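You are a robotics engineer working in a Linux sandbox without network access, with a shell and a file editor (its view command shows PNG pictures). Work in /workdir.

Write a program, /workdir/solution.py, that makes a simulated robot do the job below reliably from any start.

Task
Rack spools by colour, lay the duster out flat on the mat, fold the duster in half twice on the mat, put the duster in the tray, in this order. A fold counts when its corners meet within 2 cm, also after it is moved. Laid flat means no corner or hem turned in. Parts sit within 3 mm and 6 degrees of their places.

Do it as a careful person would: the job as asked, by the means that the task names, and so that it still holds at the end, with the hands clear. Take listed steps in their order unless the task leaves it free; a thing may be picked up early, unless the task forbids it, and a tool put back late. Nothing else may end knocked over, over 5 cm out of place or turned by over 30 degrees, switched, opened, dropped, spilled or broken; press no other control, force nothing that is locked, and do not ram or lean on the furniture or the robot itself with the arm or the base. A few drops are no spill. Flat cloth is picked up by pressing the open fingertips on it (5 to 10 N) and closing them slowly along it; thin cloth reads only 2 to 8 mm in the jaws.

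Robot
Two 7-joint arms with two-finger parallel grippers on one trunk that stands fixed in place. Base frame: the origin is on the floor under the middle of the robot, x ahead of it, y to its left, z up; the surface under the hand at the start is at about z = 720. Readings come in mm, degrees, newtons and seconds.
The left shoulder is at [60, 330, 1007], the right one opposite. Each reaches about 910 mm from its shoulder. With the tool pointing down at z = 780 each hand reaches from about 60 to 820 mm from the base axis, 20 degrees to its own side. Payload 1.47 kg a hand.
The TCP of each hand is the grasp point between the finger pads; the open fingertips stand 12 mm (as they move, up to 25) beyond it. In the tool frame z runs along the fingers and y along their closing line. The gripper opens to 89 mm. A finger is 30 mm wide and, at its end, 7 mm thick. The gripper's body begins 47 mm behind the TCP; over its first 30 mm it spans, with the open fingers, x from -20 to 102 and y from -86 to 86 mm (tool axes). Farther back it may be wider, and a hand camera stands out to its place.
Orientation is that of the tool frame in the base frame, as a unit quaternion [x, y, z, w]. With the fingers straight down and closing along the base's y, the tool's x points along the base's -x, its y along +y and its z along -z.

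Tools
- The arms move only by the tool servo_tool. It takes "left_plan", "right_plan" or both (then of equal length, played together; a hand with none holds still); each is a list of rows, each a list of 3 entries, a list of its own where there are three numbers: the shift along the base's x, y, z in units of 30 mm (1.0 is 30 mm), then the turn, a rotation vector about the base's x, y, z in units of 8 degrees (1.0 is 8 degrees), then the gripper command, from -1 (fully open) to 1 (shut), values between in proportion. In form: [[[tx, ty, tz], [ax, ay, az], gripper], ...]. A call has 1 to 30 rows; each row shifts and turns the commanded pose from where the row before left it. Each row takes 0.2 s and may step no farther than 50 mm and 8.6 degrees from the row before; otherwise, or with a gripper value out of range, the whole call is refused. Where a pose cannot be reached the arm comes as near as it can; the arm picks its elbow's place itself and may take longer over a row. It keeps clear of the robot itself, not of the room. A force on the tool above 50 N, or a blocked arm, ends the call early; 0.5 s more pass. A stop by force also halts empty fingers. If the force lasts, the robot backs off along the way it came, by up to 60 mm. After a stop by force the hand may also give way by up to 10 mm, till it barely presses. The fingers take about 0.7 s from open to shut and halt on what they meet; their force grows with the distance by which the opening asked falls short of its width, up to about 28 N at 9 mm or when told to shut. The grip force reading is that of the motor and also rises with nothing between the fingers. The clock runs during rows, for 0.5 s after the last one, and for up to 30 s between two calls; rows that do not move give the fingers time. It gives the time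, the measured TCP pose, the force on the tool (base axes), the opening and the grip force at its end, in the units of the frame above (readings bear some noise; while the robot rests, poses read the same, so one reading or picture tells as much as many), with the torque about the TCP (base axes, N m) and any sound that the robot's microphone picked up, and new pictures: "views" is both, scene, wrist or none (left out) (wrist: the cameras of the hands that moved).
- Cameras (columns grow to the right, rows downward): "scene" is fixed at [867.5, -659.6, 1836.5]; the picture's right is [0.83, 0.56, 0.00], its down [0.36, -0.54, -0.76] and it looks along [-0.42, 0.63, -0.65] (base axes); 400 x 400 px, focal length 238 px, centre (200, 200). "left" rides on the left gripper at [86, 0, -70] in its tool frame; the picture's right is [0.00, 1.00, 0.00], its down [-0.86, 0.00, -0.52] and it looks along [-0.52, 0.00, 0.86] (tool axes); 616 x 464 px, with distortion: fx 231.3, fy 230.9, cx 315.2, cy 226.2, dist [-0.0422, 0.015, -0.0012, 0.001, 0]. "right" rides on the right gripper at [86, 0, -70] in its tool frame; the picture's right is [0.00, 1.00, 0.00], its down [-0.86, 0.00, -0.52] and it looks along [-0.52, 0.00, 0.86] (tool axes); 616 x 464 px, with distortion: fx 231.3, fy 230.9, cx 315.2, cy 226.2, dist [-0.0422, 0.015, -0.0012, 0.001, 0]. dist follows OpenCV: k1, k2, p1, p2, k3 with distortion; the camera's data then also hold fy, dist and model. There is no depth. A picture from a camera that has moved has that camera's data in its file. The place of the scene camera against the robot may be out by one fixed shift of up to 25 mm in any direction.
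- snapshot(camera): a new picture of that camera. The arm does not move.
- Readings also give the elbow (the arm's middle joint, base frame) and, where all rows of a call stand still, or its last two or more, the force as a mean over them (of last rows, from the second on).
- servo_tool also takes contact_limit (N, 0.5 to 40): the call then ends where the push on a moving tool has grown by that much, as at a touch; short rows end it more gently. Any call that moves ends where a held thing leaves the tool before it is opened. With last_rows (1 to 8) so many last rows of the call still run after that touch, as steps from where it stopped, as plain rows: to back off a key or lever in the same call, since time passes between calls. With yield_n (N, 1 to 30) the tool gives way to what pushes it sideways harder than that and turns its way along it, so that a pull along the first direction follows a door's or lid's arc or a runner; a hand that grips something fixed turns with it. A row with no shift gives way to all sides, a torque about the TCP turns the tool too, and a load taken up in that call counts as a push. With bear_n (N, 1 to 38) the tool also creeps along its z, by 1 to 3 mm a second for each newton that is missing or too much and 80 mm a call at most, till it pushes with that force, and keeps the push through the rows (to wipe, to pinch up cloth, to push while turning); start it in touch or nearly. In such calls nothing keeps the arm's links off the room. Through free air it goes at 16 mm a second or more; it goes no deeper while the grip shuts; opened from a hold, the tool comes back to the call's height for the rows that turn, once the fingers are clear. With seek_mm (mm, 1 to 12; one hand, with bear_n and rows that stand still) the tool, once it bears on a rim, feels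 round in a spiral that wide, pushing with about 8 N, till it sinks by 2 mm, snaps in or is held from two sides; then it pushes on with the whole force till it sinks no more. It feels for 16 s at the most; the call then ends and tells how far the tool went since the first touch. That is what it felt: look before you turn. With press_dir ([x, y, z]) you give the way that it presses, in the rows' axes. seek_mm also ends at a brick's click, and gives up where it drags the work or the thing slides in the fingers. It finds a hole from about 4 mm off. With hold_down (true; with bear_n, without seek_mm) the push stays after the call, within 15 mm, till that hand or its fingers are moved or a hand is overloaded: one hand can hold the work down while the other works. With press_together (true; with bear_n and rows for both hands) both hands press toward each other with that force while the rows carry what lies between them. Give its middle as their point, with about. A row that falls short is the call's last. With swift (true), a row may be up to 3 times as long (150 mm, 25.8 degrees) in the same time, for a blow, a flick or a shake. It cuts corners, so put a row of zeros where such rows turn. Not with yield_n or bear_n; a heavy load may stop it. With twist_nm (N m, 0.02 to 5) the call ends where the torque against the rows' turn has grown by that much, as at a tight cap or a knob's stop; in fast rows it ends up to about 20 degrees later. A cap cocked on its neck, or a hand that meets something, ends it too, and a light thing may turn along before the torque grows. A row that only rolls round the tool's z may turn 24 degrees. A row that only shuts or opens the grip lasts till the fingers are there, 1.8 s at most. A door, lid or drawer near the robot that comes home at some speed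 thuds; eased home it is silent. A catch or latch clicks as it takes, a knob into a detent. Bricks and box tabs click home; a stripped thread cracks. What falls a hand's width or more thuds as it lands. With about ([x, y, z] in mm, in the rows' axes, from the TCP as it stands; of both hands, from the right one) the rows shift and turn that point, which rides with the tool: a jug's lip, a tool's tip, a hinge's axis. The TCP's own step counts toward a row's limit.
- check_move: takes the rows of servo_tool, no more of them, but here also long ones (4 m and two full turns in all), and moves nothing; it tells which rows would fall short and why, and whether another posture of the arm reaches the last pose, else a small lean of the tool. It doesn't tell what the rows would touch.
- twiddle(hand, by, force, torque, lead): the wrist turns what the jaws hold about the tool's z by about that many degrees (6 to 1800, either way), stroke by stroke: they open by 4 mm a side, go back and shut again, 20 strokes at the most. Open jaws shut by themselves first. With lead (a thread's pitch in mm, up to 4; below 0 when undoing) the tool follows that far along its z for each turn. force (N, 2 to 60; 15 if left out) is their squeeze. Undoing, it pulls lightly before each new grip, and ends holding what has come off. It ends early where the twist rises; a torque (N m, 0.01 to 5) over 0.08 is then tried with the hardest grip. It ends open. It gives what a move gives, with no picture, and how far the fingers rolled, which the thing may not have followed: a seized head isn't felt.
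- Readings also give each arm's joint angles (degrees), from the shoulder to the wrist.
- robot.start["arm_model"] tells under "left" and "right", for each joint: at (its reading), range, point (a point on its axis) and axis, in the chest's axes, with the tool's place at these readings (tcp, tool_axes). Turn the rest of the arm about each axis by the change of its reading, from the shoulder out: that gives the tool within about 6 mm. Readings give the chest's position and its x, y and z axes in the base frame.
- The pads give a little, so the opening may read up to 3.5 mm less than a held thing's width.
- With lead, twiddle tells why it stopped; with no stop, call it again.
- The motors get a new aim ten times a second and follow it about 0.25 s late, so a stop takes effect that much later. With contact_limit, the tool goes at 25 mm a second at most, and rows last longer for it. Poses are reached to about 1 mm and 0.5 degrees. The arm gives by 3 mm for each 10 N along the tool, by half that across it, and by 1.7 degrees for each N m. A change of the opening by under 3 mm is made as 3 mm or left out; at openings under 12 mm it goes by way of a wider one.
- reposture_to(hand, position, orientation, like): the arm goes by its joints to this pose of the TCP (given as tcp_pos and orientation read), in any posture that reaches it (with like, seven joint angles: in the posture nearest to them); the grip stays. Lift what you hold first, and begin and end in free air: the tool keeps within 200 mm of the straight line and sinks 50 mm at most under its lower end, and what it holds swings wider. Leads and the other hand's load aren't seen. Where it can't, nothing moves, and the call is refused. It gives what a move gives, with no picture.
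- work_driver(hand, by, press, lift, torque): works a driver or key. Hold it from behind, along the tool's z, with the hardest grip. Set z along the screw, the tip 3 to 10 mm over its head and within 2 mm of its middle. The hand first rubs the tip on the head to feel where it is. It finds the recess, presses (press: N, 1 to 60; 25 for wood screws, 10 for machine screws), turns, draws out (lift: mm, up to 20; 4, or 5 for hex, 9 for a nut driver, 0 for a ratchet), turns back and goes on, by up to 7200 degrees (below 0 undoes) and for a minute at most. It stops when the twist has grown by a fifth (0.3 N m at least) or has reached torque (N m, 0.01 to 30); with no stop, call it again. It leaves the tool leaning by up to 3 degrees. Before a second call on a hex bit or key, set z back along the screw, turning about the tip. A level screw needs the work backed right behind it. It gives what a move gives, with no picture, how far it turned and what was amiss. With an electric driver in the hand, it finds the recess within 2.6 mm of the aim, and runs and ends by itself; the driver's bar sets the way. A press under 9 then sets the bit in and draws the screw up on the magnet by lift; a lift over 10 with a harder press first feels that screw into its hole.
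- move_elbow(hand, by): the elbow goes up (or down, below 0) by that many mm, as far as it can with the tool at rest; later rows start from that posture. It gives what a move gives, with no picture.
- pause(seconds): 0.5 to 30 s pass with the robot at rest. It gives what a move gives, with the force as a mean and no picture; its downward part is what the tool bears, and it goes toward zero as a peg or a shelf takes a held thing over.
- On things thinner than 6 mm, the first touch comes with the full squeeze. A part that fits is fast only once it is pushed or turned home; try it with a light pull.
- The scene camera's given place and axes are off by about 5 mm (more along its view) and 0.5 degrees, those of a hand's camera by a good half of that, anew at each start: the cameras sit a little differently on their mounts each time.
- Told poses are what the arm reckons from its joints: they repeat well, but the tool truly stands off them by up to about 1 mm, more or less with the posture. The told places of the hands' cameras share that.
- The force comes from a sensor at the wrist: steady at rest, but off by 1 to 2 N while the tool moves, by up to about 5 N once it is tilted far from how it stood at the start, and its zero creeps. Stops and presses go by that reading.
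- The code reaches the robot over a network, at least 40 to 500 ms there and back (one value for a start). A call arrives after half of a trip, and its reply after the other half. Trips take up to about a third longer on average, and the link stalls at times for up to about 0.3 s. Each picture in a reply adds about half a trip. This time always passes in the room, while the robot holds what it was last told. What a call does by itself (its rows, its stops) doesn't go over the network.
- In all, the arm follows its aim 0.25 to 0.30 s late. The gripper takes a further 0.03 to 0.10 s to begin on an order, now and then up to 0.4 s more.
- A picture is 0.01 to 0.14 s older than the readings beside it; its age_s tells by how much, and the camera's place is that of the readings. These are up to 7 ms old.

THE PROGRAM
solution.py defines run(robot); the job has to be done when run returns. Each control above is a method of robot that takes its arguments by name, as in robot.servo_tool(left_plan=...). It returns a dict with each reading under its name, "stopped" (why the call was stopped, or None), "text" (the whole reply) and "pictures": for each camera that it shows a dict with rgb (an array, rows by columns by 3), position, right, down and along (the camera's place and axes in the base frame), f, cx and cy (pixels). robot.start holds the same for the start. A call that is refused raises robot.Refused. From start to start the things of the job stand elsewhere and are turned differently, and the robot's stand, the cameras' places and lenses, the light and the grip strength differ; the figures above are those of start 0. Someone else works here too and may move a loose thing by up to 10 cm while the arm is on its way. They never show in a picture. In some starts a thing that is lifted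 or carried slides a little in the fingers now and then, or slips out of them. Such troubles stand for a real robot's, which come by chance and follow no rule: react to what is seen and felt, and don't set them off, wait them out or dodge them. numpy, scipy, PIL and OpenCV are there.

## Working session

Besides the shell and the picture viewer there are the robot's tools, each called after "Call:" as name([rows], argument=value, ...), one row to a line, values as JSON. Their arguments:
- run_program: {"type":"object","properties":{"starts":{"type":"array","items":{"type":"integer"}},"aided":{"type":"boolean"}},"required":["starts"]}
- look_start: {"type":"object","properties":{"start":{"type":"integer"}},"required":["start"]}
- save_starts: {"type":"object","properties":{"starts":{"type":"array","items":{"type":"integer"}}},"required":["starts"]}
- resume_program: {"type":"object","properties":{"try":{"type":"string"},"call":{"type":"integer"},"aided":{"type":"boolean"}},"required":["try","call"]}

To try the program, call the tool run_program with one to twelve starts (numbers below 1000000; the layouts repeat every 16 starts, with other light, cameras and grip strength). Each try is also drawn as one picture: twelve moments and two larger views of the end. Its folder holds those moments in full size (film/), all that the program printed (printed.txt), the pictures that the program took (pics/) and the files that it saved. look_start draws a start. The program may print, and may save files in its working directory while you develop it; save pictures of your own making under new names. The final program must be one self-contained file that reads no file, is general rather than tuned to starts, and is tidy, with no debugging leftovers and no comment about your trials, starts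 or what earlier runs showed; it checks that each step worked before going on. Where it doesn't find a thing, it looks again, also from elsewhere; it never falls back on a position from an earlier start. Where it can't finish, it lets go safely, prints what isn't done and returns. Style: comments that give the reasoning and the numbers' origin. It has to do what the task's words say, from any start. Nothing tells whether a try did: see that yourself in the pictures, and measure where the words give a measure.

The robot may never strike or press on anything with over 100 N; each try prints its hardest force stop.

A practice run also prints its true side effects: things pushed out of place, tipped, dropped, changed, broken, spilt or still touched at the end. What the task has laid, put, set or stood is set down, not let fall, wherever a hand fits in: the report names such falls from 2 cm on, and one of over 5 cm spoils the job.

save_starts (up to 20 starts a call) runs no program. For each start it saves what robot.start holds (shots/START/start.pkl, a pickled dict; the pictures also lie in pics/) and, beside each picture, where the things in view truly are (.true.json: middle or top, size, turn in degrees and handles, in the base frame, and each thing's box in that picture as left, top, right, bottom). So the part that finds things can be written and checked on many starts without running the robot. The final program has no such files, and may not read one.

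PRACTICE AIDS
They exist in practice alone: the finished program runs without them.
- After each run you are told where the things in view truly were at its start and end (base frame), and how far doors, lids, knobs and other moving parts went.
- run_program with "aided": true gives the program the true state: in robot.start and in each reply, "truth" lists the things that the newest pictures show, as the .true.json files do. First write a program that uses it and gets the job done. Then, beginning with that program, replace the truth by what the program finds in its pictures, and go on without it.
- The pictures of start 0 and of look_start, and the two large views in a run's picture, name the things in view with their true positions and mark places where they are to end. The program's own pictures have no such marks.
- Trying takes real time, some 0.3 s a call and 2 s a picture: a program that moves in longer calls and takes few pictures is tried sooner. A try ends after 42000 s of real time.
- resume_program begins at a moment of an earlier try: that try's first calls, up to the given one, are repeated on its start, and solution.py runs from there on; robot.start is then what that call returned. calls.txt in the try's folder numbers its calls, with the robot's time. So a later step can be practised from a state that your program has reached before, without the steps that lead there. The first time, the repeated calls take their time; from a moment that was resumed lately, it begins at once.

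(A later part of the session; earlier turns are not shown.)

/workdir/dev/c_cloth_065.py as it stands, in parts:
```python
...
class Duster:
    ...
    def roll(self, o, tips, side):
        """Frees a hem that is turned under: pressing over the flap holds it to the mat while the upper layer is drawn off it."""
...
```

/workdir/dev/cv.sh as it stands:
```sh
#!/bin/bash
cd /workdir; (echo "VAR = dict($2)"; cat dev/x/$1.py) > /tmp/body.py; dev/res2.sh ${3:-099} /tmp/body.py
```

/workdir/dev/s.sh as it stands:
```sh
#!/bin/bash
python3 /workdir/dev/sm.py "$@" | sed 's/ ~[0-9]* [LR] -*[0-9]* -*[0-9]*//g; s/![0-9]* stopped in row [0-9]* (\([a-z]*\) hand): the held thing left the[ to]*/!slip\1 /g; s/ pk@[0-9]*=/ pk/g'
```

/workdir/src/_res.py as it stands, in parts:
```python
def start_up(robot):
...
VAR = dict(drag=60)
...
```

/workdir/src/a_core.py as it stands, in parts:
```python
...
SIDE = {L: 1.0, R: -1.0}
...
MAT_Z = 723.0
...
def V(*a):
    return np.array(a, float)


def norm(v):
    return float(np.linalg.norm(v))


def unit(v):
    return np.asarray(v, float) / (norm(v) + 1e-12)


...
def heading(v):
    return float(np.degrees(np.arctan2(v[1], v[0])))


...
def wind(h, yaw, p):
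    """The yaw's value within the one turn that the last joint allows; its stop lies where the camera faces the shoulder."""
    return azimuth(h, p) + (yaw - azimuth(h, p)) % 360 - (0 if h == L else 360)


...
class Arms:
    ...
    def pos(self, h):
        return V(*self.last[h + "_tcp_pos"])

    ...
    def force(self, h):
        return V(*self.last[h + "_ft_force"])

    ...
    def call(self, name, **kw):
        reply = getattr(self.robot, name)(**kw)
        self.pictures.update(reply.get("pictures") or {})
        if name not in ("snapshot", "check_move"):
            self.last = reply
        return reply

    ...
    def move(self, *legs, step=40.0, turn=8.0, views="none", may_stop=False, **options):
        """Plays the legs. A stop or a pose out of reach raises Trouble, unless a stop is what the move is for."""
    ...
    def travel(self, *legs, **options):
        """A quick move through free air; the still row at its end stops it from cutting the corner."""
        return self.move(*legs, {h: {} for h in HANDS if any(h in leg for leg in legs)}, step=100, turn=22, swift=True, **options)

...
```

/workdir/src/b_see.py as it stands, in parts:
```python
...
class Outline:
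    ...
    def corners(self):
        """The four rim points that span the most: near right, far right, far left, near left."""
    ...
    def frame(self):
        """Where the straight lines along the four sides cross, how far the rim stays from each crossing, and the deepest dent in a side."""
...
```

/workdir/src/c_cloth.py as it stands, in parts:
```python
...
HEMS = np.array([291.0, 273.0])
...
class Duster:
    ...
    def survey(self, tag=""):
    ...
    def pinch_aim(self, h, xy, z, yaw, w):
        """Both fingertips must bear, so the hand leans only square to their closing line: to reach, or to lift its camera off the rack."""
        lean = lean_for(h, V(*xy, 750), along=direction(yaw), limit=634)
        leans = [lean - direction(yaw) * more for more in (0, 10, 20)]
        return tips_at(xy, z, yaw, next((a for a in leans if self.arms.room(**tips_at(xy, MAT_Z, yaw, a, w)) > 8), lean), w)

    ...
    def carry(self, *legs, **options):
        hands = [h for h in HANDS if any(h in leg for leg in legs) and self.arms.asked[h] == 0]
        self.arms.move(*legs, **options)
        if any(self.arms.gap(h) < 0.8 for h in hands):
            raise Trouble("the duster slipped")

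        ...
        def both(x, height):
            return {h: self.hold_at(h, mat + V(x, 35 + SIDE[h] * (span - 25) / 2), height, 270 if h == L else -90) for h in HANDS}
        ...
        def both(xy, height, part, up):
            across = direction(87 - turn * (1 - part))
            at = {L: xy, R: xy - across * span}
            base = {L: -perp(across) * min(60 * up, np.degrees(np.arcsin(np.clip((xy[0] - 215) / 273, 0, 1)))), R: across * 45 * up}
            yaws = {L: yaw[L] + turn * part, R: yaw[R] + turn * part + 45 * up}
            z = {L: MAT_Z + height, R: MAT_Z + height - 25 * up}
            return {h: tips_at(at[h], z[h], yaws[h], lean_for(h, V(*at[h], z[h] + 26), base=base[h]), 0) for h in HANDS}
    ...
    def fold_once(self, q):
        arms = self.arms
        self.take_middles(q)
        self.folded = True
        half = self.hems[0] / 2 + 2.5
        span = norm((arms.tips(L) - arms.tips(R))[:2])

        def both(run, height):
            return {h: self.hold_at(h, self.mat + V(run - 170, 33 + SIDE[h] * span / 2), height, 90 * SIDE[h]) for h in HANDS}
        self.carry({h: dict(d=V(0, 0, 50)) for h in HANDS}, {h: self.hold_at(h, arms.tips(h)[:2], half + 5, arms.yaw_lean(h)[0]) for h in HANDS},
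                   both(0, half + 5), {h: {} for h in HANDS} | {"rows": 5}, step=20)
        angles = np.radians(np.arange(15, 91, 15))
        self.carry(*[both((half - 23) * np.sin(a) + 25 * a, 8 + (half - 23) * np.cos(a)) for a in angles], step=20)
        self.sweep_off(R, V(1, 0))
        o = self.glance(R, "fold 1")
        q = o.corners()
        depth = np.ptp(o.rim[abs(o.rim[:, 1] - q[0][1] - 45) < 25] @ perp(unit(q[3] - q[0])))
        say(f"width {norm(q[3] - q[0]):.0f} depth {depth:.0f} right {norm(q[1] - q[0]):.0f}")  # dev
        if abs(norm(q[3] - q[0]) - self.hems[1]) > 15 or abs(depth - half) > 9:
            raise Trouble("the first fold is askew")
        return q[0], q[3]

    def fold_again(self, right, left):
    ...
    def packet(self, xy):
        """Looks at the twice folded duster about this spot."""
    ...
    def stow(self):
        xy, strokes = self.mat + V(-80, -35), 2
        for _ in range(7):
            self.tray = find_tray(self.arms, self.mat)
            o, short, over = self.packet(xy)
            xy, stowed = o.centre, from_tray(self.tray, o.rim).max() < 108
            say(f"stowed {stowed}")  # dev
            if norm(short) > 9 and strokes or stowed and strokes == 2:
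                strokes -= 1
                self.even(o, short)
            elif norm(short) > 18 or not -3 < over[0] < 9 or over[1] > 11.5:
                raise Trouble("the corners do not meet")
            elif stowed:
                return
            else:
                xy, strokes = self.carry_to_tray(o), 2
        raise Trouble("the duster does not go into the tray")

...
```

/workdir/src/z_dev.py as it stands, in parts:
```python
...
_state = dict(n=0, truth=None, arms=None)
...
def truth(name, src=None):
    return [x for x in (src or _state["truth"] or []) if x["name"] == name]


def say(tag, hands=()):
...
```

```bash
cd /workdir && sed -n 268,300p src/c_cloth.py
```

```text
        hem = apex - self.arms.tips(L)[:2]
        back, hem = np.clip(norm(hem) - 180, 55, 90), unit(hem)
        spot = apex - hem * back - perp(hem) * 45
        clear = 0
        for k in range(3):
            start = spot + perp(hem) * clear
            self.drag({R: Stroke(start, start + perp(hem) * (60 if k == 0 else 40), 0)})
            o = self.glance(R, "drawn")
            tip = o.sharpen(o.rim[np.argmax(o.rim @ (perp(hem) + 0.5 * hem))])
            clear = np.linalg.norm(first.rim - tip, axis=1).min()
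            say(f"advance {clear:.0f} {o.wedge(tip, 26)[1]:.0f}")  # dev
            if clear > 30 - 10 * k:
                return self.take_across(tip, o.wedge(tip)[0])
        raise Trouble("the upper corner does not come free")

    def spread(self):
        """Lifts the duster by the two neighbouring corners that the hands hold, and lays it out away from the robot."""
        arms, mat = self.arms, self.mat
        grip, edge = arms.tips(L)[:2], (arms.tips(L) - arms.tips(R))[:2]
        span, turn = norm(edge) - 10, 87 - heading(edge)
        yaw = {h: arms.yaw_lean(h)[0] for h in HANDS}

        def both(xy, height, part, up):
            across = direction(87 - turn * (1 - part))
            at = {L: xy, R: xy - across * span}
            base = {L: -perp(across) * min(60 * up, np.degrees(np.arcsin(np.clip((xy[0] - 215) / 273, 0, 1)))), R: across * 45 * up}
            yaws = {L: yaw[L] + turn * part, R: yaw[R] + turn * part + 45 * up}
            z = {L: MAT_Z + height, R: MAT_Z + height - 25 * up}
            return {h: tips_at(at[h], z[h], yaws[h], lean_for(h, V(*at[h], z[h] + 26), base=base[h]), 0) for h in HANDS}
        hang, start = V(510, mat[1] + 146), mat + V(-157, 146)
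        self.carry(both(grip, 60, 0, 0.1) | {"step": 20}, both((grip + hang) / 2, 200, 0.5, 0.6), both(hang, 320, 1, 1), step=30)
        span = self.tauten(280, 10) - 10
        self.shake(HANDS, V(1, 0))
```

```bash
cd /workdir && python3 dev/tk.py 119; cat runs/120_start82/log.txt | cut -c1-220
```

```text
119s80 z[9,1,1,5] lf[4,-5,0,3] gp[1,1,0,0] an[98,115,102,105] | F1 8,9 | 20 [[3,3,18],[-1,3,11],[-4,-4,1]]
119s81 z[9,1,1,3] lf[8,-1,-2,2] gp[2,1,1,2] an[112,108,110,103] | F1 5,11 | 18 [[-14,3,11],[-12,7,4],[-7,-4,1]]
119s82 z[3,7,1,7] lf[3,3,-2,6] gp[1,1,2,0] an[97,111,112,115] | F1 13,8 | 30 [[3,-8,8],[9,20,4],[0,-8,0]]
119s83 z[1,1,8,3] lf[-1,0,6,3] gp[1,1,1,1] an[110,113,106,115] | F1 3,9 | 11 [[-1,-5,4],[1,-10,4],[-1,-7,2]]
119s84 z[10,1,1,3] lf[7,0,-1,0] gp[2,2,1,1] an[105,115,104,108] | F1 9,5 | 10 [[1,-3,10],[0,0,4],[1,-5,1]]
119s85 z[7,1,1,1] lf[5,-2,-1,0] gp[1,3,1,2] an[100,127,111,114] | F1 20,31 X  the first fold is askew 
119s85 z[10,4,1,1] lf[7,2,0,0] gp[4,2,5,1] an[132,105,132,109] | F1 14,19 | 21 [[-11,6,17],[-13,4,12],[-8,-7,15]]
119s86 z[6,1,1,12] lf[4,-2,0,7] gp[1,0,1,5] an[99,102,108,124] | F1 10,21 | 26 [[-15,-6,20],[-13,-3,17],[-16,-15,6]]
119s87 z[1,1,1,5] lf[-1,-2,-2,2] gp[0,2,1,3] an[111,117,102,108] | F1 11,9 | 14 [[6,-12,5],[9,-6,4],[7,-9,0]]
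119s88 z[1,1,1,1] lf[-1,-1,0,1] gp[1,0,1,1] an[112,111,108,111] | F1 3,7 | 10 [[-6,1,5],[-3,4,3],[-2,-5,0]]
119s89 z[8,1,1,8] lf[6,-1,-2,5] gp[1,2,2,4] an[103,109,100,119] | F1 17,16 | 25 [[12,-17,14],[9,-9,3],[8,-18,0]]
119s90 z[1,1,1,1] lf[1,0,-2,-2] gp[0,2,2,5] an[109,117,113,127] | F1 6,11 | 21 [[-1,-21,2],[3,-18,1],[-3,-8,0]]
119s91 z[4,1,1,17] lf[2,-1,0,14] gp[2,1,1,10] an[101,110,98,142] | F1 5,30 | 30 [[-23,-10,17],[-16,-13,15],[-15,-17,12]]
calibration [0.31, 2.71, 3.93, 0.35, -0.05, -0.02, -2.86, 3.45, -1.57, 0.12, -0.14, -0.22, 650.2, -74.43, -0.11, 180.87]
[2 t=450] tray [779.7 251.3   0. ]
[4 t=457] LOOK flat area 79.0 open 0.97 top 732 [[798,93,726],[503,89,730],[505,-187,724],[799,-182,730]]
[5 t=457] * flat {'drag': 60} [[293,280,2],[-2,276,6],[0,0,0],[294,5,6]] NR[505.0, -187.0, 724.0]
[10 t=472] pinch w56 | l [652, 73, 749] y90 l0,-0 F[1.2, 0.3, 6.0] g2.3 | r [655, -165, 749] y-90 l0,1 F[-1.3, 1.4, 6.8] g2.3
[13 t=480] * laid [[6,277,0],[-2,274,7],[0,0,0],[4,3,0]] NR[495.0, -179.0, 724.0]
[15 t=482] * dragged [[-1,280,0],[-1,277,9],[0,0,0],[0,3,0]] NR[552.0, -182.0, 724.0]
[17 t=488] fold 1 area 41.1 open 0.49 top 747 [[551,98,724],[552,95,733],[552,-182,724],[552,-179,724]]
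   tidy right [43.1, 6.0, -62.6, 108.1, 5.6, 69.0, -111.6] [-18.0, 2.9, 0.9, 108.0, 0.0, 68.9, -107.5]
[25 t=500] * deg 60 [[0,281,0],[1,275,10],[0,0,0],[0,3,0]] NR[552.0, -182.0, 724.0]
[27 t=502] * deg 75 [[-1,280,5],[-4,263,15],[0,0,0],[0,3,0]] NR[552.0, -182.0, 724.0]
[29 t=504] * deg 90 [[-37,226,7],[-25,222,0],[0,0,0],[0,3,0]] NR[552.0, -182.0, 724.0]
[31 t=505] * deg 105 [[-48,190,4],[-25,197,0],[0,0,0],[0,3,0]] NR[552.0, -182.0, 724.0]
[33 t=507] * deg 120 [[-54,150,0],[-25,167,0],[0,0,0],[-1,3,0]] NR[553.0, -182.0, 724.0]
[35 t=508] * deg 135 [[-53,106,0],[-25,129,0],[0,0,0],[-1,3,0]] NR[553.0, -182.0, 724.0]
[37 t=510] * deg 150 [[-41,54,1],[-20,85,0],[0,0,0],[-1,2,0]] NR[553.0, -181.0, 724.0]
[39 t=512] * deg 165 [[-7,7,2],[1,40,2],[0,0,0],[-3,5,0]] NR[555.0, -184.0, 724.0]
[41 t=514] * deg 180 [[16,-18,0],[22,13,2],[0,0,0],[-3,4,0]] NR[555.0, -183.0, 724.0]
[43 t=521] packet 1.09 area 21.7 open 0.27 top 744 [[573,-201,724],[577,-170,726],[555,-183,724],[552,-179,724]]
[44 t=524] layers [ 6. 11.] over [-2.6 14.7] high -0
[45 t=524] * final [[18,-18,0],[22,13,2],[0,0,0],[-3,4,0]] NR[555.0, -183.0, 724.0]
```

```bash
cd /workdir && cp src/c_cloth.py dev/c_cloth_119.py && python3 - <<'P'
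s=open('src/c_cloth.py').read()
s=s.replace("self.mat + V(run - 170, 33 + SIDE[h] * span / 2)","self.mat + V(run - 195, 33 + SIDE[h] * span / 2)")
s=s.replace("""        self.carry(*[both((half - 23) * np.sin(a) + 25 * a, 8 + (half - 23) * np.cos(a)) for a in angles], step=20)
""","""        self.carry(*[both((half - 23) * np.sin(a) + 25 * a, 8 + (half - 23) * np.cos(a)) for a in angles], both(half + 76, 8) | {"step": 15}, step=20)
""")
s=s.replace("self.mat + V(-80, -35), 2","self.mat + V(-30, -35), 2")
open('src/c_cloth.py','w').write(s)
P
cat > dev/x/p1.py <<'P'


def C(tag):
    _state["arms"].call("snapshot", camera="scene")
    c = np.array(truth("duster")[0]["own_corners"])[_state["order"]]
    say(f"* {tag} " + str((c - c[2]).round().astype(int).tolist()).replace(" ", "") + f" NR{c[2].tolist()}")


def probe(self, xy, yaw, n=3):
    arms = self.arms
    arms.move({L: self.pinch_aim(L, xy, MAT_Z + 30, yaw, 0)})
    arms.move({L: self.pinch_aim(L, xy, MAT_Z + 9, yaw, 0)}, step=10)
    arms.move({L: {}, "rows": 10}, bear_n=n, hold_down=True)
    arms.call("pause", seconds=0.6)
    z, f = arms.pos(L)[2] - 749, arms.force(L)[2]
    arms.move({L: dict(d=V(0, 0, 25))})
    return f"{z:.1f}/{f:.1f}"


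def run(robot):
    arms, self = start_up(robot)
    o = self.survey("flat")
    q = o.frame()[0]
    sides = np.linalg.norm(q - np.roll(q, -1, 0), axis=1)
    self.hems = HEMS if sides[0] + sides[2] > sides[1] + sides[3] else HEMS[::-1]
    c = np.array(truth("duster")[0]["own_corners"]); u = c[:, :2] - c[:, :2].mean(0)
    _state["order"] = [int(np.argmax(u @ w)) for w in ((1, 1), (-1, 1), (-1, -1), (1, -1))]
    C("flat " + str(VAR))
    self.fold_again(*self.fold_once(q))
    o, short, over = self.packet(self.mat + V(-30, -35))
    C("folded")
    q = o.corners()
    way = unit(q[2] - q[0])
    say(f"* tip {q[0].round()}")
    yaw = wind(L, heading(way) + 90, q[0])
    arms.travel({L: self.pinch_aim(L, q[0] + way * 80, MAT_Z + 70, yaw, 0)})
    for n in (2, 6):
        say(f"* probe {n} " + " ".join(f"{d}:" + probe(self, q[0] + way * d, yaw, n) for d in (80, 62, 50, 40, 30, 20, 10, 0, -20)))
        C("probed")
    self.packet(self.mat + V(-30, -35))
P
dev/cv.sh p1 "a=1" 119
```

```text
built
```

Call:
resume_program(try="119_start82", call=175, aided=true)

```text
start 82: the program ran to its end; ended at 654 s after 117 calls; force stops 0; side effects: none; picture: runs/121_start82/film.png
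truly, at the start (base frame, mm): spool middle [562.0, -565.0, 746.0], turned 124.0 degrees; spool middle [540.0, -404.0, 746.0], turned 77.0 degrees; spool middle [751.0, -514.0, 746.0], turned 25.0 degrees; spool middle [634.0, -402.0, 746.0], turned 117.0 degrees; spool middle [551.0, -484.0, 746.0], turned 31.0 degrees; spool middle [758.0, -404.0, 746.0], turned -158.0 degrees; duster middle [507.0, 302.0, 739.0], its own corners [[547.0, 394.0, 721.0], [494.0, 308.0, 721.0], [549.0, 285.0, 727.0], [549.0, 359.0, 721.0]], 28% lying open; mat top [650.0, -75.0, 723.0], turned -90.0 degrees; duster tray top [780.0, 250.0, 724.0], turned -90.0 degrees
truly, at the end (base frame, mm): spool middle [497.0, -302.0, 764.0], turned 124.0 degrees; spool middle [559.0, -302.0, 764.0], turned 106.0 degrees; spool middle [621.0, -302.0, 764.0], turned 24.0 degrees; spool middle [683.0, -302.0, 764.0], turned 117.0 degrees; spool middle [745.0, -302.0, 764.0], turned 61.0 degrees; spool middle [807.0, -302.0, 764.0], turned -159.0 degrees; duster middle [623.0, -121.0, 727.0], its own corners [[572.0, -205.0, 725.0], [582.0, -167.0, 726.0], [553.0, -182.0, 724.0], [550.0, -176.0, 724.0]], 28% lying open; mat top [650.0, -75.0, 723.0], turned -90.0 degrees; duster tray top [780.0, 250.0, 724.0], turned -90.0 degrees; spool rack middle [652.0, -302.0, 749.0], turned -90.0 degrees; tray middle [780.0, 250.0, 731.0], turned -90.0 degrees
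```

```bash
cd /workdir && grep -E "\* |layers|TROUBLE|width" runs/121_start82/log.txt | cut -c1-250
```

```text
[5 t=457] * flat {'a': 1} [[293,280,2],[-2,276,6],[0,0,0],[294,5,6]] NR[505.0, -187.0, 724.0]
[14 t=487] width 280 depth 151 right 147
[20 t=508] layers [0. 8.] over [-1.  11.7] high 6
[21 t=508] * folded [[16,-17,6],[22,15,2],[0,0,0],[-3,7,0]] NR[553.0, -183.0, 724.0]
[21 t=508] * tip [ 568. -196.]
[67 t=578] * probe 2 80:2.0/0.6 62:2.5/1.1 50:3.2/1.5 40:3.4/1.5 30:3.5/1.5 20:2.8/1.7 10:1.8/1.9 0:0.1/2.0 -20:-0.2/2.5
[68 t=578] * probed [[14,-19,1],[26,18,2],[0,0,0],[-3,6,0]] NR[553.0, -182.0, 724.0]
[113 t=646] * probe 6 80:1.3/5.9 62:1.5/6.6 50:2.4/5.9 40:2.7/5.9 30:2.7/6.4 20:2.5/6.2 10:1.5/6.2 0:-0.3/6.3 -20:-0.4/5.2
[114 t=646] * probed [[19,-23,1],[29,15,2],[0,0,0],[-3,6,0]] NR[553.0, -182.0, 724.0]
[117 t=654] layers [0. 6.] over [ 3.1 14.8] high 1
```

```bash
cd /workdir && for s in 82 85 89 90 84; do echo == $s; awk '/FLAT/{buf=""} {buf=buf"\n"$0} END{print buf}' runs/119_start$s/log.txt | grep -E "tray|packet|pinch|drag|!|layers" | cut -c1-150 | sed 's/ open.*top/ top/' | tail -16; done
```

```text
== 82
[180 t=463] pinch w56 | l [652, 74, 749] y90 l0,-0 F[0.3, 0.6, 7.7] g2.3 | r [655, -165, 749] y-90 l0,0 F[-1.1, 1.2, 6.9] g2.3
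[190 t=499] tray [779.7 251.3   0. ]
[191 t=502] packet 1.05 area 20.9 top 744 [[531,-183,732],[537,-155,728],[528,-183,724],[528,-175,724]]
[192 t=505] layers [0. 2.] over [1.9 5.4] high 6
[197 t=520] pinch w60 | l [660, -49, 748] y226 l0,-1 F[2.4, -2.6, 7.0] g3.2
[198 t=520] packet pinched top 754 [[536,-177,737],[540,-150,728],[530,-182,724],[528,-174,724]]
[201 t=531] packet carried top 753 [[712,189,736],[720,218,729],[707,184,726],[705,191,726]]
[204 t=534] packet released top 748 [[707,193,735],[714,223,730],[702,188,726],[700,194,726]]
[210 t=547] tray [780.1 258.4   2.3]
[211 t=549] packet 1.01 area 20.1 top 746 [[713,195,737],[718,224,730],[707,190,727],[705,195,726]]
[212 t=552] layers [10.  7.] over [3.  4.7] high 2
[217 t=560] drag | l [728, 219, 752] y141 l0,0 F[0.9, 0.3, 2.3] g0.0
[222 t=570] tray [779.7 258.5   2.2]
[223 t=572] packet 1.01 area 20.0 top 743 [[703,177,730],[710,208,727],[700,173,725],[697,179,725]]
[224 t=575] layers [4. 4.] over [3.9 1.6] high 1
== 85
[271 t=749] layers [7. 0.] over [2.9 0.3] high 2
[276 t=759] pinch w60 | l [616, 97, 749] y227 l0,-0 F[1.4, -2.4, 7.1] g2.7
[277 t=759] packet pinched top 752 [[488,-25,727],[485,-22,725],[489,-33,724],[486,-26,724]]
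[280 t=771] packet carried top 752 [[665,338,728],[661,346,727],[665,334,725],[662,338,725]]
[283 t=775] packet released top 755 [[658,344,730],[655,349,727],[659,337,725],[656,341,725]]
[289 t=790] tray [724.4 407.8   3.7]
[290 t=792] packet 0.99 area 19.6 top 745 [[659,346,731],[655,348,727],[660,337,725],[656,340,725]]
[291 t=796] layers [13.  0.] over [2.7 0.2] high 2
[296 t=804] drag | l [683, 366, 752] y144 l-0,-0 F[-1.1, 0.0, 2.9] g0.0
[301 t=816] tray [724.4 407.7   3.7]
[302 t=818] packet 0.99 area 19.6 top 745 [[661,332,731],[658,332,727],[663,322,725],[659,325,725]]
[303 t=821] layers [14.  0.] over [2.6 0.4] high 2
[308 t=830] drag | l [686, 353, 752] y146 l-0,0 F[-1.1, 0.6, 3.5] g0.0
[313 t=841] tray [724.3 408.2   3.6]
[314 t=843] packet 0.99 area 19.6 top 745 [[664,316,731],[661,317,727],[667,306,725],[663,310,725]]
[315 t=846] layers [12.  0.] over [2.6 0.7] high 4
== 89
[154 t=387] layers [0. 4.] over [0.9 7.6] high 10
[159 t=400] pinch w60 | l [617, -3, 750] y227 l1,-1 F[2.2, -3.0, 7.5] g2.4
[160 t=400] packet pinched top 762 [[501,-140,731],[497,-131,725],[490,-138,724],[483,-123,724]]
[163 t=411] packet carried top 761 [[684,226,736],[681,229,728],[674,226,725],[666,239,725]]
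[166 t=414] packet released top 746 [[677,230,736],[673,232,729],[668,228,726],[660,241,725]]
[172 t=428] tray [722.6 308.1   3.3]
[173 t=430] packet 1.07 area 21.3 top 741 [[678,232,737],[674,233,729],[668,229,725],[660,242,725]]
[174 t=433] layers [ 0. 11.] over [ 7.2 11.2] high 4
[179 t=440] drag | l [689, 260, 753] y145 l0,-0 F[0.4, -0.4, 2.9] g0.0
[184 t=449] tray [723.1 308.    3.3]
[185 t=451] packet 1.07 area 21.2 top 741 [[667,226,734],[664,229,728],[659,225,726],[651,239,725]]
[186 t=454] layers [ 0. 13.] over [ 7.  11.2] high 4
[191 t=461] drag | l [681, 257, 753] y145 l0,-0 F[0.7, -0.5, 3.4] g0.0
[196 t=471] tray [723.  308.1   3.4]
[197 t=473] packet 1.07 area 21.3 top 741 [[649,215,733],[647,218,728],[641,214,726],[634,228,725]]
[198 t=476] layers [ 0. 10.] over [ 7.2 10.4] high 4
== 90
[147 t=361] pinch w56 | l [594, 32, 749] y90 l0,-0 F[0.6, 0.8, 7.1] g2.6 | r [599, -212, 750] y-90 l0,0 F[-0.4, 0.1, 7.4] g1.9
[157 t=395] tray [729.8 199.6   0. ]
[158 t=398] packet 1.08 area 21.4 top 742 [[474,-245,726],[478,-242,725],[472,-232,724],[475,-224,724]]
[159 t=401] layers [0. 2.] over [4.7 5.5] high 2
[164 t=416] pinch w60 | l [610, -114, 748] y225 l-0,-0 F[-3.5, 3.2, 7.2] g3.5
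[165 t=416] packet pinched top 750 [[481,-242,724],[484,-238,724],[476,-228,724],[476,-223,724]]
[168 t=427] packet carried top 752 [[677,126,728],[678,127,727],[674,136,725],[672,140,725]]
[171 t=430] packet released top 747 [[669,128,729],[670,129,728],[666,138,725],[665,141,725]]
[177 t=444] tray [724.  206.2   3.4]
[178 t=446] packet 1.06 area 21.1 top 742 [[669,129,729],[671,130,728],[667,138,726],[665,141,726]]
[179 t=450] layers [0. 2.] over [5.1 4.3] high 5
[184 t=457] drag | l [690, 156, 752] y143 l0,-0 F[0.3, 1.1, 3.2] g0.0
[189 t=467] tray [723.9 206.2   3.4]
[190 t=469] packet 1.06 area 21.1 top 742 [[668,127,729],[670,128,728],[666,137,725],[664,140,725]]
[191 t=472] layers [0. 0.] over [5.6 4.2] high 5
== 84
[168 t=421] pinch w56 | l [507, 174, 749] y89 l0,-0 F[1.4, -0.6, 5.3] g2.5 | r [506, -70, 749] y-91 l0,0 F[-0.2, 1.0, 6.1] g2.5
[178 t=455] tray [628.8 348.7   0. ]
[179 t=458] packet 1.04 area 20.7 top 739 [[374,-82,734],[373,-79,728],[374,-84,725],[373,-79,724]]
[180 t=461] layers [0. 0.] over [1.6 0.6] high 8
[185 t=475] pinch w60 | l [508, 48, 748] y225 l-0,-0 F[-1.9, 1.1, 7.0] g2.5
[186 t=475] packet pinched top 755 [[379,-78,732],[378,-78,727],[376,-83,724],[375,-78,724]]
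[189 t=487] packet carried top 758 [[565,285,733],[563,282,729],[563,276,726],[562,279,725]]
[192 t=490] packet released top 745 [[567,285,739],[563,281,729],[563,275,726],[562,278,725]]
[198 t=503] tray [628.8 348.7   0. ]
[199 t=505] packet 1.00 area 19.8 top 742 [[569,286,741],[564,281,729],[564,275,725],[563,278,725]]
[200 t=508] layers [10.  0.] over [-1.3  1.8] high 4
[205 t=516] drag | l [586, 303, 751] y141 l-0,-0 F[-0.2, 0.4, 4.1] g0.0
[210 t=526] tray [628.8 348.7   0. ]
[211 t=528] packet 1.01 area 20.0 top 741 [[569,272,737],[566,269,729],[567,263,725],[566,266,725]]
[212 t=531] layers [8. 2.] over [0.2 1.6] high 4
```

```bash
cd /workdir && dev/s.sh 119 80 83 85 91 | cut -c1-2600
```

```text
== 80: SPOOLS True
  @76 .26 g1.5 g2.8 len339 g2.4 span385 tri@113 adv48 g2.8 @142=.85/f39 p1un3 @150=.89/f51 p1un3 @158=.92/f65 p1un3 @166=.97/f10 p02 @174=.98/f10 p1un3 @182=.94/f11 pbend2 @188=.94/f11 p02 @196=.97/f11 p1un3 @204=.96/f12 pbend2 @212=.95/f13 X(duster does not come flat)
  @220 .95 * relay g2.0 g2.4 @247=.88/f54 p1un3 @255=1.0/f4 pbend1 @261=1.0/f3 pbend1 @269=1.0/f10 proll1 @277=.98/f32 p1un3 @285=.97/f6 p02 @293=.99/f4 FLAT g2.4/2.4 F1@303(271x151) pk20 [0 2][2.7 2.5] high 9 g2.8 pk13 pk13 pk14 pk16 [2 0][4.8 2.6] high 10 pk13 [2 0][4.4 2.7] high 12 DUSTER True
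== 83: SPOOLS True
  @69 .24 X(hand can't get at duster)
  @84 .28 g2.1 len368 g2.3 span380 tri@116 adv10 adv10 adv18 g2.1 @159=.9/f64 p1un3 @167=.9/f65 p1un3 @175=.9/f54 p1un3 @183=.95/f60 proll1 @191=.88/f82 p1un3 @199=.89/f66 p1un3 @208=.92/f48 p1un3 @216=.91/f45 p1un3 @224=.91/f44 p1un3 @232=.91/f46 X(duster does not come flat)
  @240 .91 g0.0 g2.1 len335 g2.7 span372 span392 tri@281 adv56 g0.0 g2.3 @315=.84/f32 p1un3 @323=.87/f30 p02 @331=.93/f40 proll1 @339=.8/f46 p1un3 @347=.8/f42 p1un3 @355=.95/f14 p02 @363=1.0/f5 FLAT g2.3/2.3 F1@373(292x140) pk11 [4 0][7.2 -0.7] high 3 g4.0 pk9 pk18 pk18 pk17 [19 0][-18.3 1.9] high 3 pk16 [19 0][-8.9 1.9] high 7 pk11 [9 0][-8.6 1.8] high 4 X(corners do not meet)
  @432 .26 g3.6 len257 g3.6 len259 g4.0 span285 span314 len258 g0.0 g2.7 len335 g10.5 span365 span387 tri@518 adv8 adv10 adv18 g0.8 g2.7 @567=.89/f29 p1un3 @575=.89/f24 p02 @583=.95/f24 proll1 @591=.92/f28 p1un3 @599=.94/f11 p02 @607=.97/f12 p1un3 @615=.96/f12 p1un3 @624=.97/f11 p02 @632=.98/f11 p1un3 @640=.96/f11 p02 @648=.98/f11 X(duster does not come flat)
  @656 .98 * relay g2.1 g0.8 g2.1 @687=.88/f44 p1un3 @695=.91/f30 p02 @703=.94/f43 proll1 @711=.82/f35 p1un3 @719=.82/f35 p02 @728=.86/f39 p1un3 @737=.89/f40 p02 @745=.91/f35 p1un3 @753=.91/f28 p02 @761=.93/f27 X(duster does not come flat)
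  @769 .93 g0.0 g2.1 len371 g2.3 span390 !slipleft X(stopped in row 8 (left hand): he)
  @807 .33 g2.1 len369 g2.7 span398 tri@839 adv14 adv16 adv16 g1.3 g2.1 @886=.82/f24 p1un3 @894=.87/f22 p02 @902=.92/f17 p1un3 @910=.92/f18 p02 @918=.93/f14 p1un3 @926=.93/f15 p02 @935=.93/f15 p1un3 @943=.97/f16 p02 @951=.99/f18 p1un3 @960=1.0/f16 X(duster does not come flat)
  @968 1.0 * relay g0.0 g2.3 g2.1 !slipright X(stopped in row 11 (right hand): )
== 85: SPOOLS True
  @69 .31 g2.0 len371 g3.1 span394 tri@101 adv59 g2.0 @129=.87/f50 p1un3 @137=1.0/f4 FLAT g2.7/1.6 g3.5 F1@154(255x156) X(first fold is askew)
  @165 .52 g2.3 len349 g6.2 len357 g3.1 span380 tri@205 adv52 g2.3 @234=.85/f42 p1un3 @242=1.0/f4 FLAT g2.3/2.7 F1@251(272x152) pk21 [14 0][2.5 0.6] high 14 pk12 [7 0][2.9 0.3] high 2 g2.7 pk12 pk13 pk13 pk12 [13 0][2.7 0.2] high 2 pk12 [14 0][2.6 0.4] high 2 pk13 [12 0][2.6 0.7] high 4 DUSTER True
== 91: SPOOLS True
  @68 .3 g2.4 len343 g2.7 span390 tri@101 adv62 g2.0 @130=.88/f51 p1un3 @138=1.0/f5 pbend1 !slipright @146=.99/f4 pbend1 !slipright @154=.99/f5 pbend1 @163=1.0/f5 p02 @171=1.0/f4 X(duster does not come flat)
  @179 1.0 * relay g2.0 g2.4 @205=.91/f35 p1un3 @213=.91/f33 p1un3 @221=1.0/f3 pbend1 @230=1.0/f3 pbend1 @238=1.0/f3 pbend1 @246=1.0/f3 X(duster does not come flat)
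  @254 1.0 g2.0 len377 g2.0 span400 tri@279 adv47 g2.4 @308=.86/f41 p1un3 @316=.89/f46 p1un3 @324=.89/f44 p1un3 @332=.89/f38 p1un3 @340=.9/f38 p1un2 @349=1.0/f17 proll1 @357=.94/f27 p1un3 @365=.95/f22 proll1 @373=.86/f52 p1un3 @381=.86/f48 p1un3 @389=.87/f41 p1un3 @398=.87/f40 X(duster does not come flat)
  @406 .87 * relay g2.0 g2.4 X(a hand has no room for its move)
  @437 .66 g2.0 len351 g2.7 span368 span386 tri@466 adv53 g2.7 @495=.91/f32 p1un3 @503=1.0/f14 pbend1 @511=.97/f4 pbend1 !slipright @520=.94/f40 p02 @528=.94/f31 p1un3 @536=1.0/f8 pbend1 @544=.99/f9 p02 @552=1.0/f9 p1un3 @560=.99/f11 proll1 @568=.96/f37 X(duster does not come flat)
  @576 .96 * relay g2.0 g2.4 @602=.83/f64 p1un3 @610=1.0/f12 pbend1 @618=1.0/f11 pbend1 @627=1.0/f10 pbend1 @635=1.0/f11 p02 @643=1.0/f10 p1un3 @651=1.0/f13 proll1 @659=.97/f39 p1un3 @667=.97/f37 p1un3 @675=1.0/f18 X(duster does not come flat)
  @683 1.0 g2.0 len340 g2.4 span400 tri@708 adv49 g2.0 @737=.85/f46 p1un3 @745=1.0/f11 pbend1 @753=1.0/f10 pbend1 @762=1.0/f8 pbend1 @770=1.0/f9 p02 @778=1.0/f8 p1un3 @786=1.0/f9 p02 @794=1.0/f9 p1un3 @802=1.0/f8 p02 @810=1.0/f8 FLAT g2.0/2.4 F1@819(273x151) pk30 [2 0][3.7 1.8] high 17 !slipleft g2.0 pk26 pk10 pk9 pk10 [4 0][1.3 3 ] high 10 pk9 [4 0][1.8 3 ] high 8 DUSTER True
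```

```bash
cd /workdir && cat dev/top.py dev/pk.py | head -80; grep -E "LOOK|pair|sides" runs/119_start83/log.txt | head -32 | cut -c1-200
```

```text
exec(open('/workdir/dev/off.py').read())
# top.py cols scale files : top views around the mat
cols,sc=int(sys.argv[1]),float(sys.argv[2])
T=[]
for f in files(sys.argv[3:]):
    v=load(f); d=tr(v,'duster'); m=mat_of(os.path.dirname(f))
    pl=Plan(m+V(0,25),(230,245),724,sc); im=pl.draw(v)[0]
    s=os.path.dirname(f).split('start')[-1]+' '+os.path.basename(f)[1:4]
    if d:
        d=d[0]
        for i,c in enumerate(d['own_corners']): mark(im,pl,v.on_plane(v.pixels(c),724)[0],txt=f'{i}')
        s+=f" {d['lies_open']} t{d['top_z']-723:.0f}"
    cv2.putText(im,s,(3,im.shape[0]-6),0,.45,(255,255,255),1)
    T.append(im)
show(T,cols)
exec(open('/workdir/dev/off.py').read())
# pk.py cols scale half files : top views centred on the duster
cols,sc,half=int(sys.argv[1]),float(sys.argv[2]),float(sys.argv[3]); T=[]
for f in files(sys.argv[4:]):
    v=load(f); d=tr(v,'duster')[0]
    pl=Plan(V(*d['centre'][:2]) if 'centre' in d else V(*d['middle'][:2]),half,727,sc); im=pl.draw(v)[0]
    for i,c in enumerate(d['own_corners']): mark(im,pl,v.on_plane(v.pixels(c),727)[0],txt=f'{i}')
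    cv2.putText(im,os.path.dirname(f).split('/')[-1].replace('_start','s')+' '+os.path.basename(f)[1:4]+f" t{d['top_z']-723:.0f}",(3,im.shape[0]-6),0,.45,(255,255,255),1)
    T.append(im)
show(T,cols)
[159 t=410] LOOK smooth 0 area 70.5 open 0.9 top 753 [[652,135,734],[377,141,724],[356,-129,724],[570,-57,753]]
[159 t=410] sides [278. 270. 279. 270.] dent 64 gaps [ 8. 63.  4.  5.] lifts [-1.  2.  9.  1.] angles [117, 179, 86, 124] skew 21 off [ 4. -7.] fault 64.0
[159 t=410] pair 1un3
[167 t=427] LOOK smooth 1 area 70.4 open 0.9 top 753 [[652,135,734],[377,142,724],[356,-129,724],[572,-56,753]]
[167 t=427] sides [279. 271. 278. 270.] dent 65 gaps [ 8. 64.  3.  4.] lifts [-1.  1.  9.  2.] angles [119, 175, 83, 121] skew 20 off [ 4. -7.] fault 65.3
[167 t=427] pair 1un3
[175 t=444] LOOK smooth 2 area 70.4 open 0.9 top 753 [[652,135,734],[377,142,724],[356,-129,724],[572,-56,753]]
[175 t=444] sides [250. 277. 297. 270.] dent 54 gaps [ 7. 43. 23.  4.] lifts [-1.  1.  7.  1.] angles [117, 176, 85, 120] skew 54 off [  4. -16.] fault 54.3
[175 t=444] pair 1un3
[183 t=464] LOOK smooth 3 area 74.6 open 0.95 top 736 [[659,134,731],[366,150,724],[354,-124,724],[562,-52,724]]
[183 t=464] sides [281. 273. 291. 276.] dent 59 gaps [ 4. 62.  2.  5.] lifts [-1.  7.  6.  1.] angles [119, 179, 92, 115] skew -4 off [  4. -13.] fault 60.4
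[183 t=464] pair roll1
[191 t=482] LOOK smooth 4 area 69.1 open 0.88 top 734 [[659,134,731],[366,150,724],[354,-124,724],[518,4,725]]
[191 t=482] sides [160. 346. 377. 276.] dent 63 gaps [ 3. 13. 84.  5.] lifts [-1.  1.  5.  1.] angles [119, 174, 90, 119] skew 138 off [ 11. -29.] fault 82.0
[191 t=482] pair 1un3
[199 t=503] LOOK smooth 5 area 70.2 open 0.89 top 746 [[655,140,728],[360,150,724],[354,-124,724],[516,-22,724]]
[199 t=503] sides [175. 328. 362. 276.] dent 52 gaps [ 3. 16. 68.  5.] lifts [-1. 10.  3.  2.] angles [113, 171, 97, 123] skew 117 off [ 13. -31.] fault 65.8
[199 t=503] pair 1un3
[208 t=527] LOOK smooth 6 area 71.3 open 0.92 top 742 [[649,145,728],[354,150,724],[352,-123,724],[510,-41,724]]
[208 t=527] sides [187. 313. 345. 276.] dent 39 gaps [ 3.  5. 50.  6.] lifts [-0.  4.  6.  1.] angles [116, 178, 101, 120] skew 96 off [ 16. -31.] fault 47.6
[208 t=527] pair 1un3
[216 t=544] LOOK smooth 7 area 70.8 open 0.91 top 742 [[649,145,728],[354,150,724],[352,-123,724],[508,-36,724]]
[216 t=544] sides [188. 311. 342. 276.] dent 37 gaps [ 3.  7. 47.  5.] lifts [-1.  6.  2.  1.] angles [121, 186, 101, 122] skew 94 off [ 17. -31.] fault 45.1
[216 t=544] pair 1un3
[224 t=562] LOOK smooth 8 area 70.8 open 0.91 top 742 [[649,145,728],[354,150,724],[352,-123,724],[509,-35,724]]
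[224 t=562] sides [189. 310. 342. 275.] dent 37 gaps [ 4.  8. 46.  5.] lifts [-2.  7.  2.  1.] angles [124, 183, 96, 121] skew 94 off [ 17. -32.] fault 43.9
[224 t=562] pair 1un3
[232 t=579] LOOK smooth 9 area 70.9 open 0.91 top 742 [[649,145,728],[354,150,724],[352,-123,724],[509,-35,724]]
[232 t=579] sides [188. 311. 343. 276.] dent 38 gaps [ 4.  7. 48.  5.] lifts [-1.  7.  2.  1.] angles [119, 183, 98, 119] skew 96 off [ 16. -31.] fault 46.3
[315 t=815] LOOK smooth 0 area 65.3 open 0.84 top 755 [[587,-124,724],[657,134,726],[408,141,724],[399,-154,734]]
[315 t=815] sides [208. 290. 251. 291.] dent 9 gaps [ 6. 13.  3.  4.] lifts [ 8. 20.  6.  1.] angles [100, 131, 104, 110] skew 35 off [-14.  -6.] fault 32.5
[315 t=815] pair 1un3
```

```bash
cd /workdir && ls runs/119_start83/p15[7-9]* runs/119_start83/p16* | head -20; sed -n 1,40p dev/off.py
```

```text
runs/119_start83/p157_left.json
runs/119_start83/p157_left.png
runs/119_start83/p157_right.json
runs/119_start83/p157_right.png
runs/119_start83/p159_left.json
runs/119_start83/p159_left.png
runs/119_start83/p159_right.json
runs/119_start83/p159_right.png
runs/119_start83/p166_left.json
runs/119_start83/p166_left.png
runs/119_start83/p166_right.json
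runs/119_start83/p166_right.png
runs/119_start83/p167_left.json
runs/119_start83/p167_left.png
runs/119_start83/p167_right.json
runs/119_start83/p167_right.png
import json,pickle,glob,os,sys
for f in ['a_core.py','b_see.py']+sorted(os.path.basename(x) for x in glob.glob('/workdir/src/[cde]_*.py')): exec(open('/workdir/src/'+f).read())
def say(*a,**k): pass
def log(*a): pass
def say_cloth(*a,**k): pass
def load(path):
    path=path[:-4] if path.endswith('.png') else path
    d=json.load(open(path+'.json')); d['rgb']=cv2.imread(path+'.png')[:,:,::-1].copy()
    m=d.get('mount',np.zeros(6)); lg=os.path.dirname(path)+'/log.txt'
    if os.path.exists(lg) and 'scene' not in path:
        c=[l for l in open(lg) if l.startswith('calibration')]
        if c: m=np.array(eval(c[0][12:c[0].index(']')+1])[:12]).reshape(2,6)[int('right' in path)]
    v=View(d,m); v.truth=d.get('truth'); v.d=d; return v
def tr(v,name): return [t for t in (v.truth or []) if t['name']==name]
MATS=[(600,25),(550,-25),(650,-75),(500,-25),(500,25),(600,75),(550,225),(500,25),(600,25),(600,-25),(600,-125),(550,25),(600,-25),(550,75),(600,-75),(500,-25)]
def mat_of(run): return V(*MATS[int(run.rstrip('/').split('start')[-1].split('/')[0])%16])
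def show(tiles,cols,name='a'):
    H=max(t.shape[0] for t in tiles); W=max(t.shape[1] for t in tiles); T=[]
    for t in tiles:
        if t.ndim==2: t=np.dstack([t]*3)
        c=np.zeros((H,W,3),np.uint8); c[:t.shape[0],:t.shape[1]]=t; T.append(c)
    while len(T)%cols: T.append(np.zeros((H,W,3),np.uint8))
    cv2.imwrite(f'/workdir/dev/v/{name}.png',np.vstack([np.hstack(T[i:i+cols]) for i in range(0,len(T),cols)])[:,:,::-1])
def mark(im,pl,p,col=(255,0,0),txt=None,r=3):
    c=tuple(int(round(x)) for x in pl.cell(p)); cv2.circle(im,c,r,col,1)
    if txt is not None: cv2.putText(im,str(txt),(c[0]+4,c[1]-3),0,.4,col,1)
def files(args):
    """run_start:call[l|r],call.. -> newest picture at or before that call"""
    out=[]
    for a in args:
        if ':' not in a: out.append(a); continue
        r,cs=a.split(':'); r='/workdir/runs/'+r.replace('s','_start')
        for c in cs.split(','):
            cam={'r':'right','l':'left','s':'scene'}.get(c[-1],'left'); n=int(c.rstrip('lrs'))
            out.append([f for f in sorted(glob.glob(f'{r}/p*_{cam}.png')) if int(os.path.basename(f)[1:4])<=n][-1])
    return out
```

```bash
cd /workdir && python3 dev/top.py 4 1.25 119s83:157r,182r,230r 119s91:306r,314r,338r 119s80:140r,156r 119s85:127r,232r 119s91:128r,203r
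```

```text
(no output)
```

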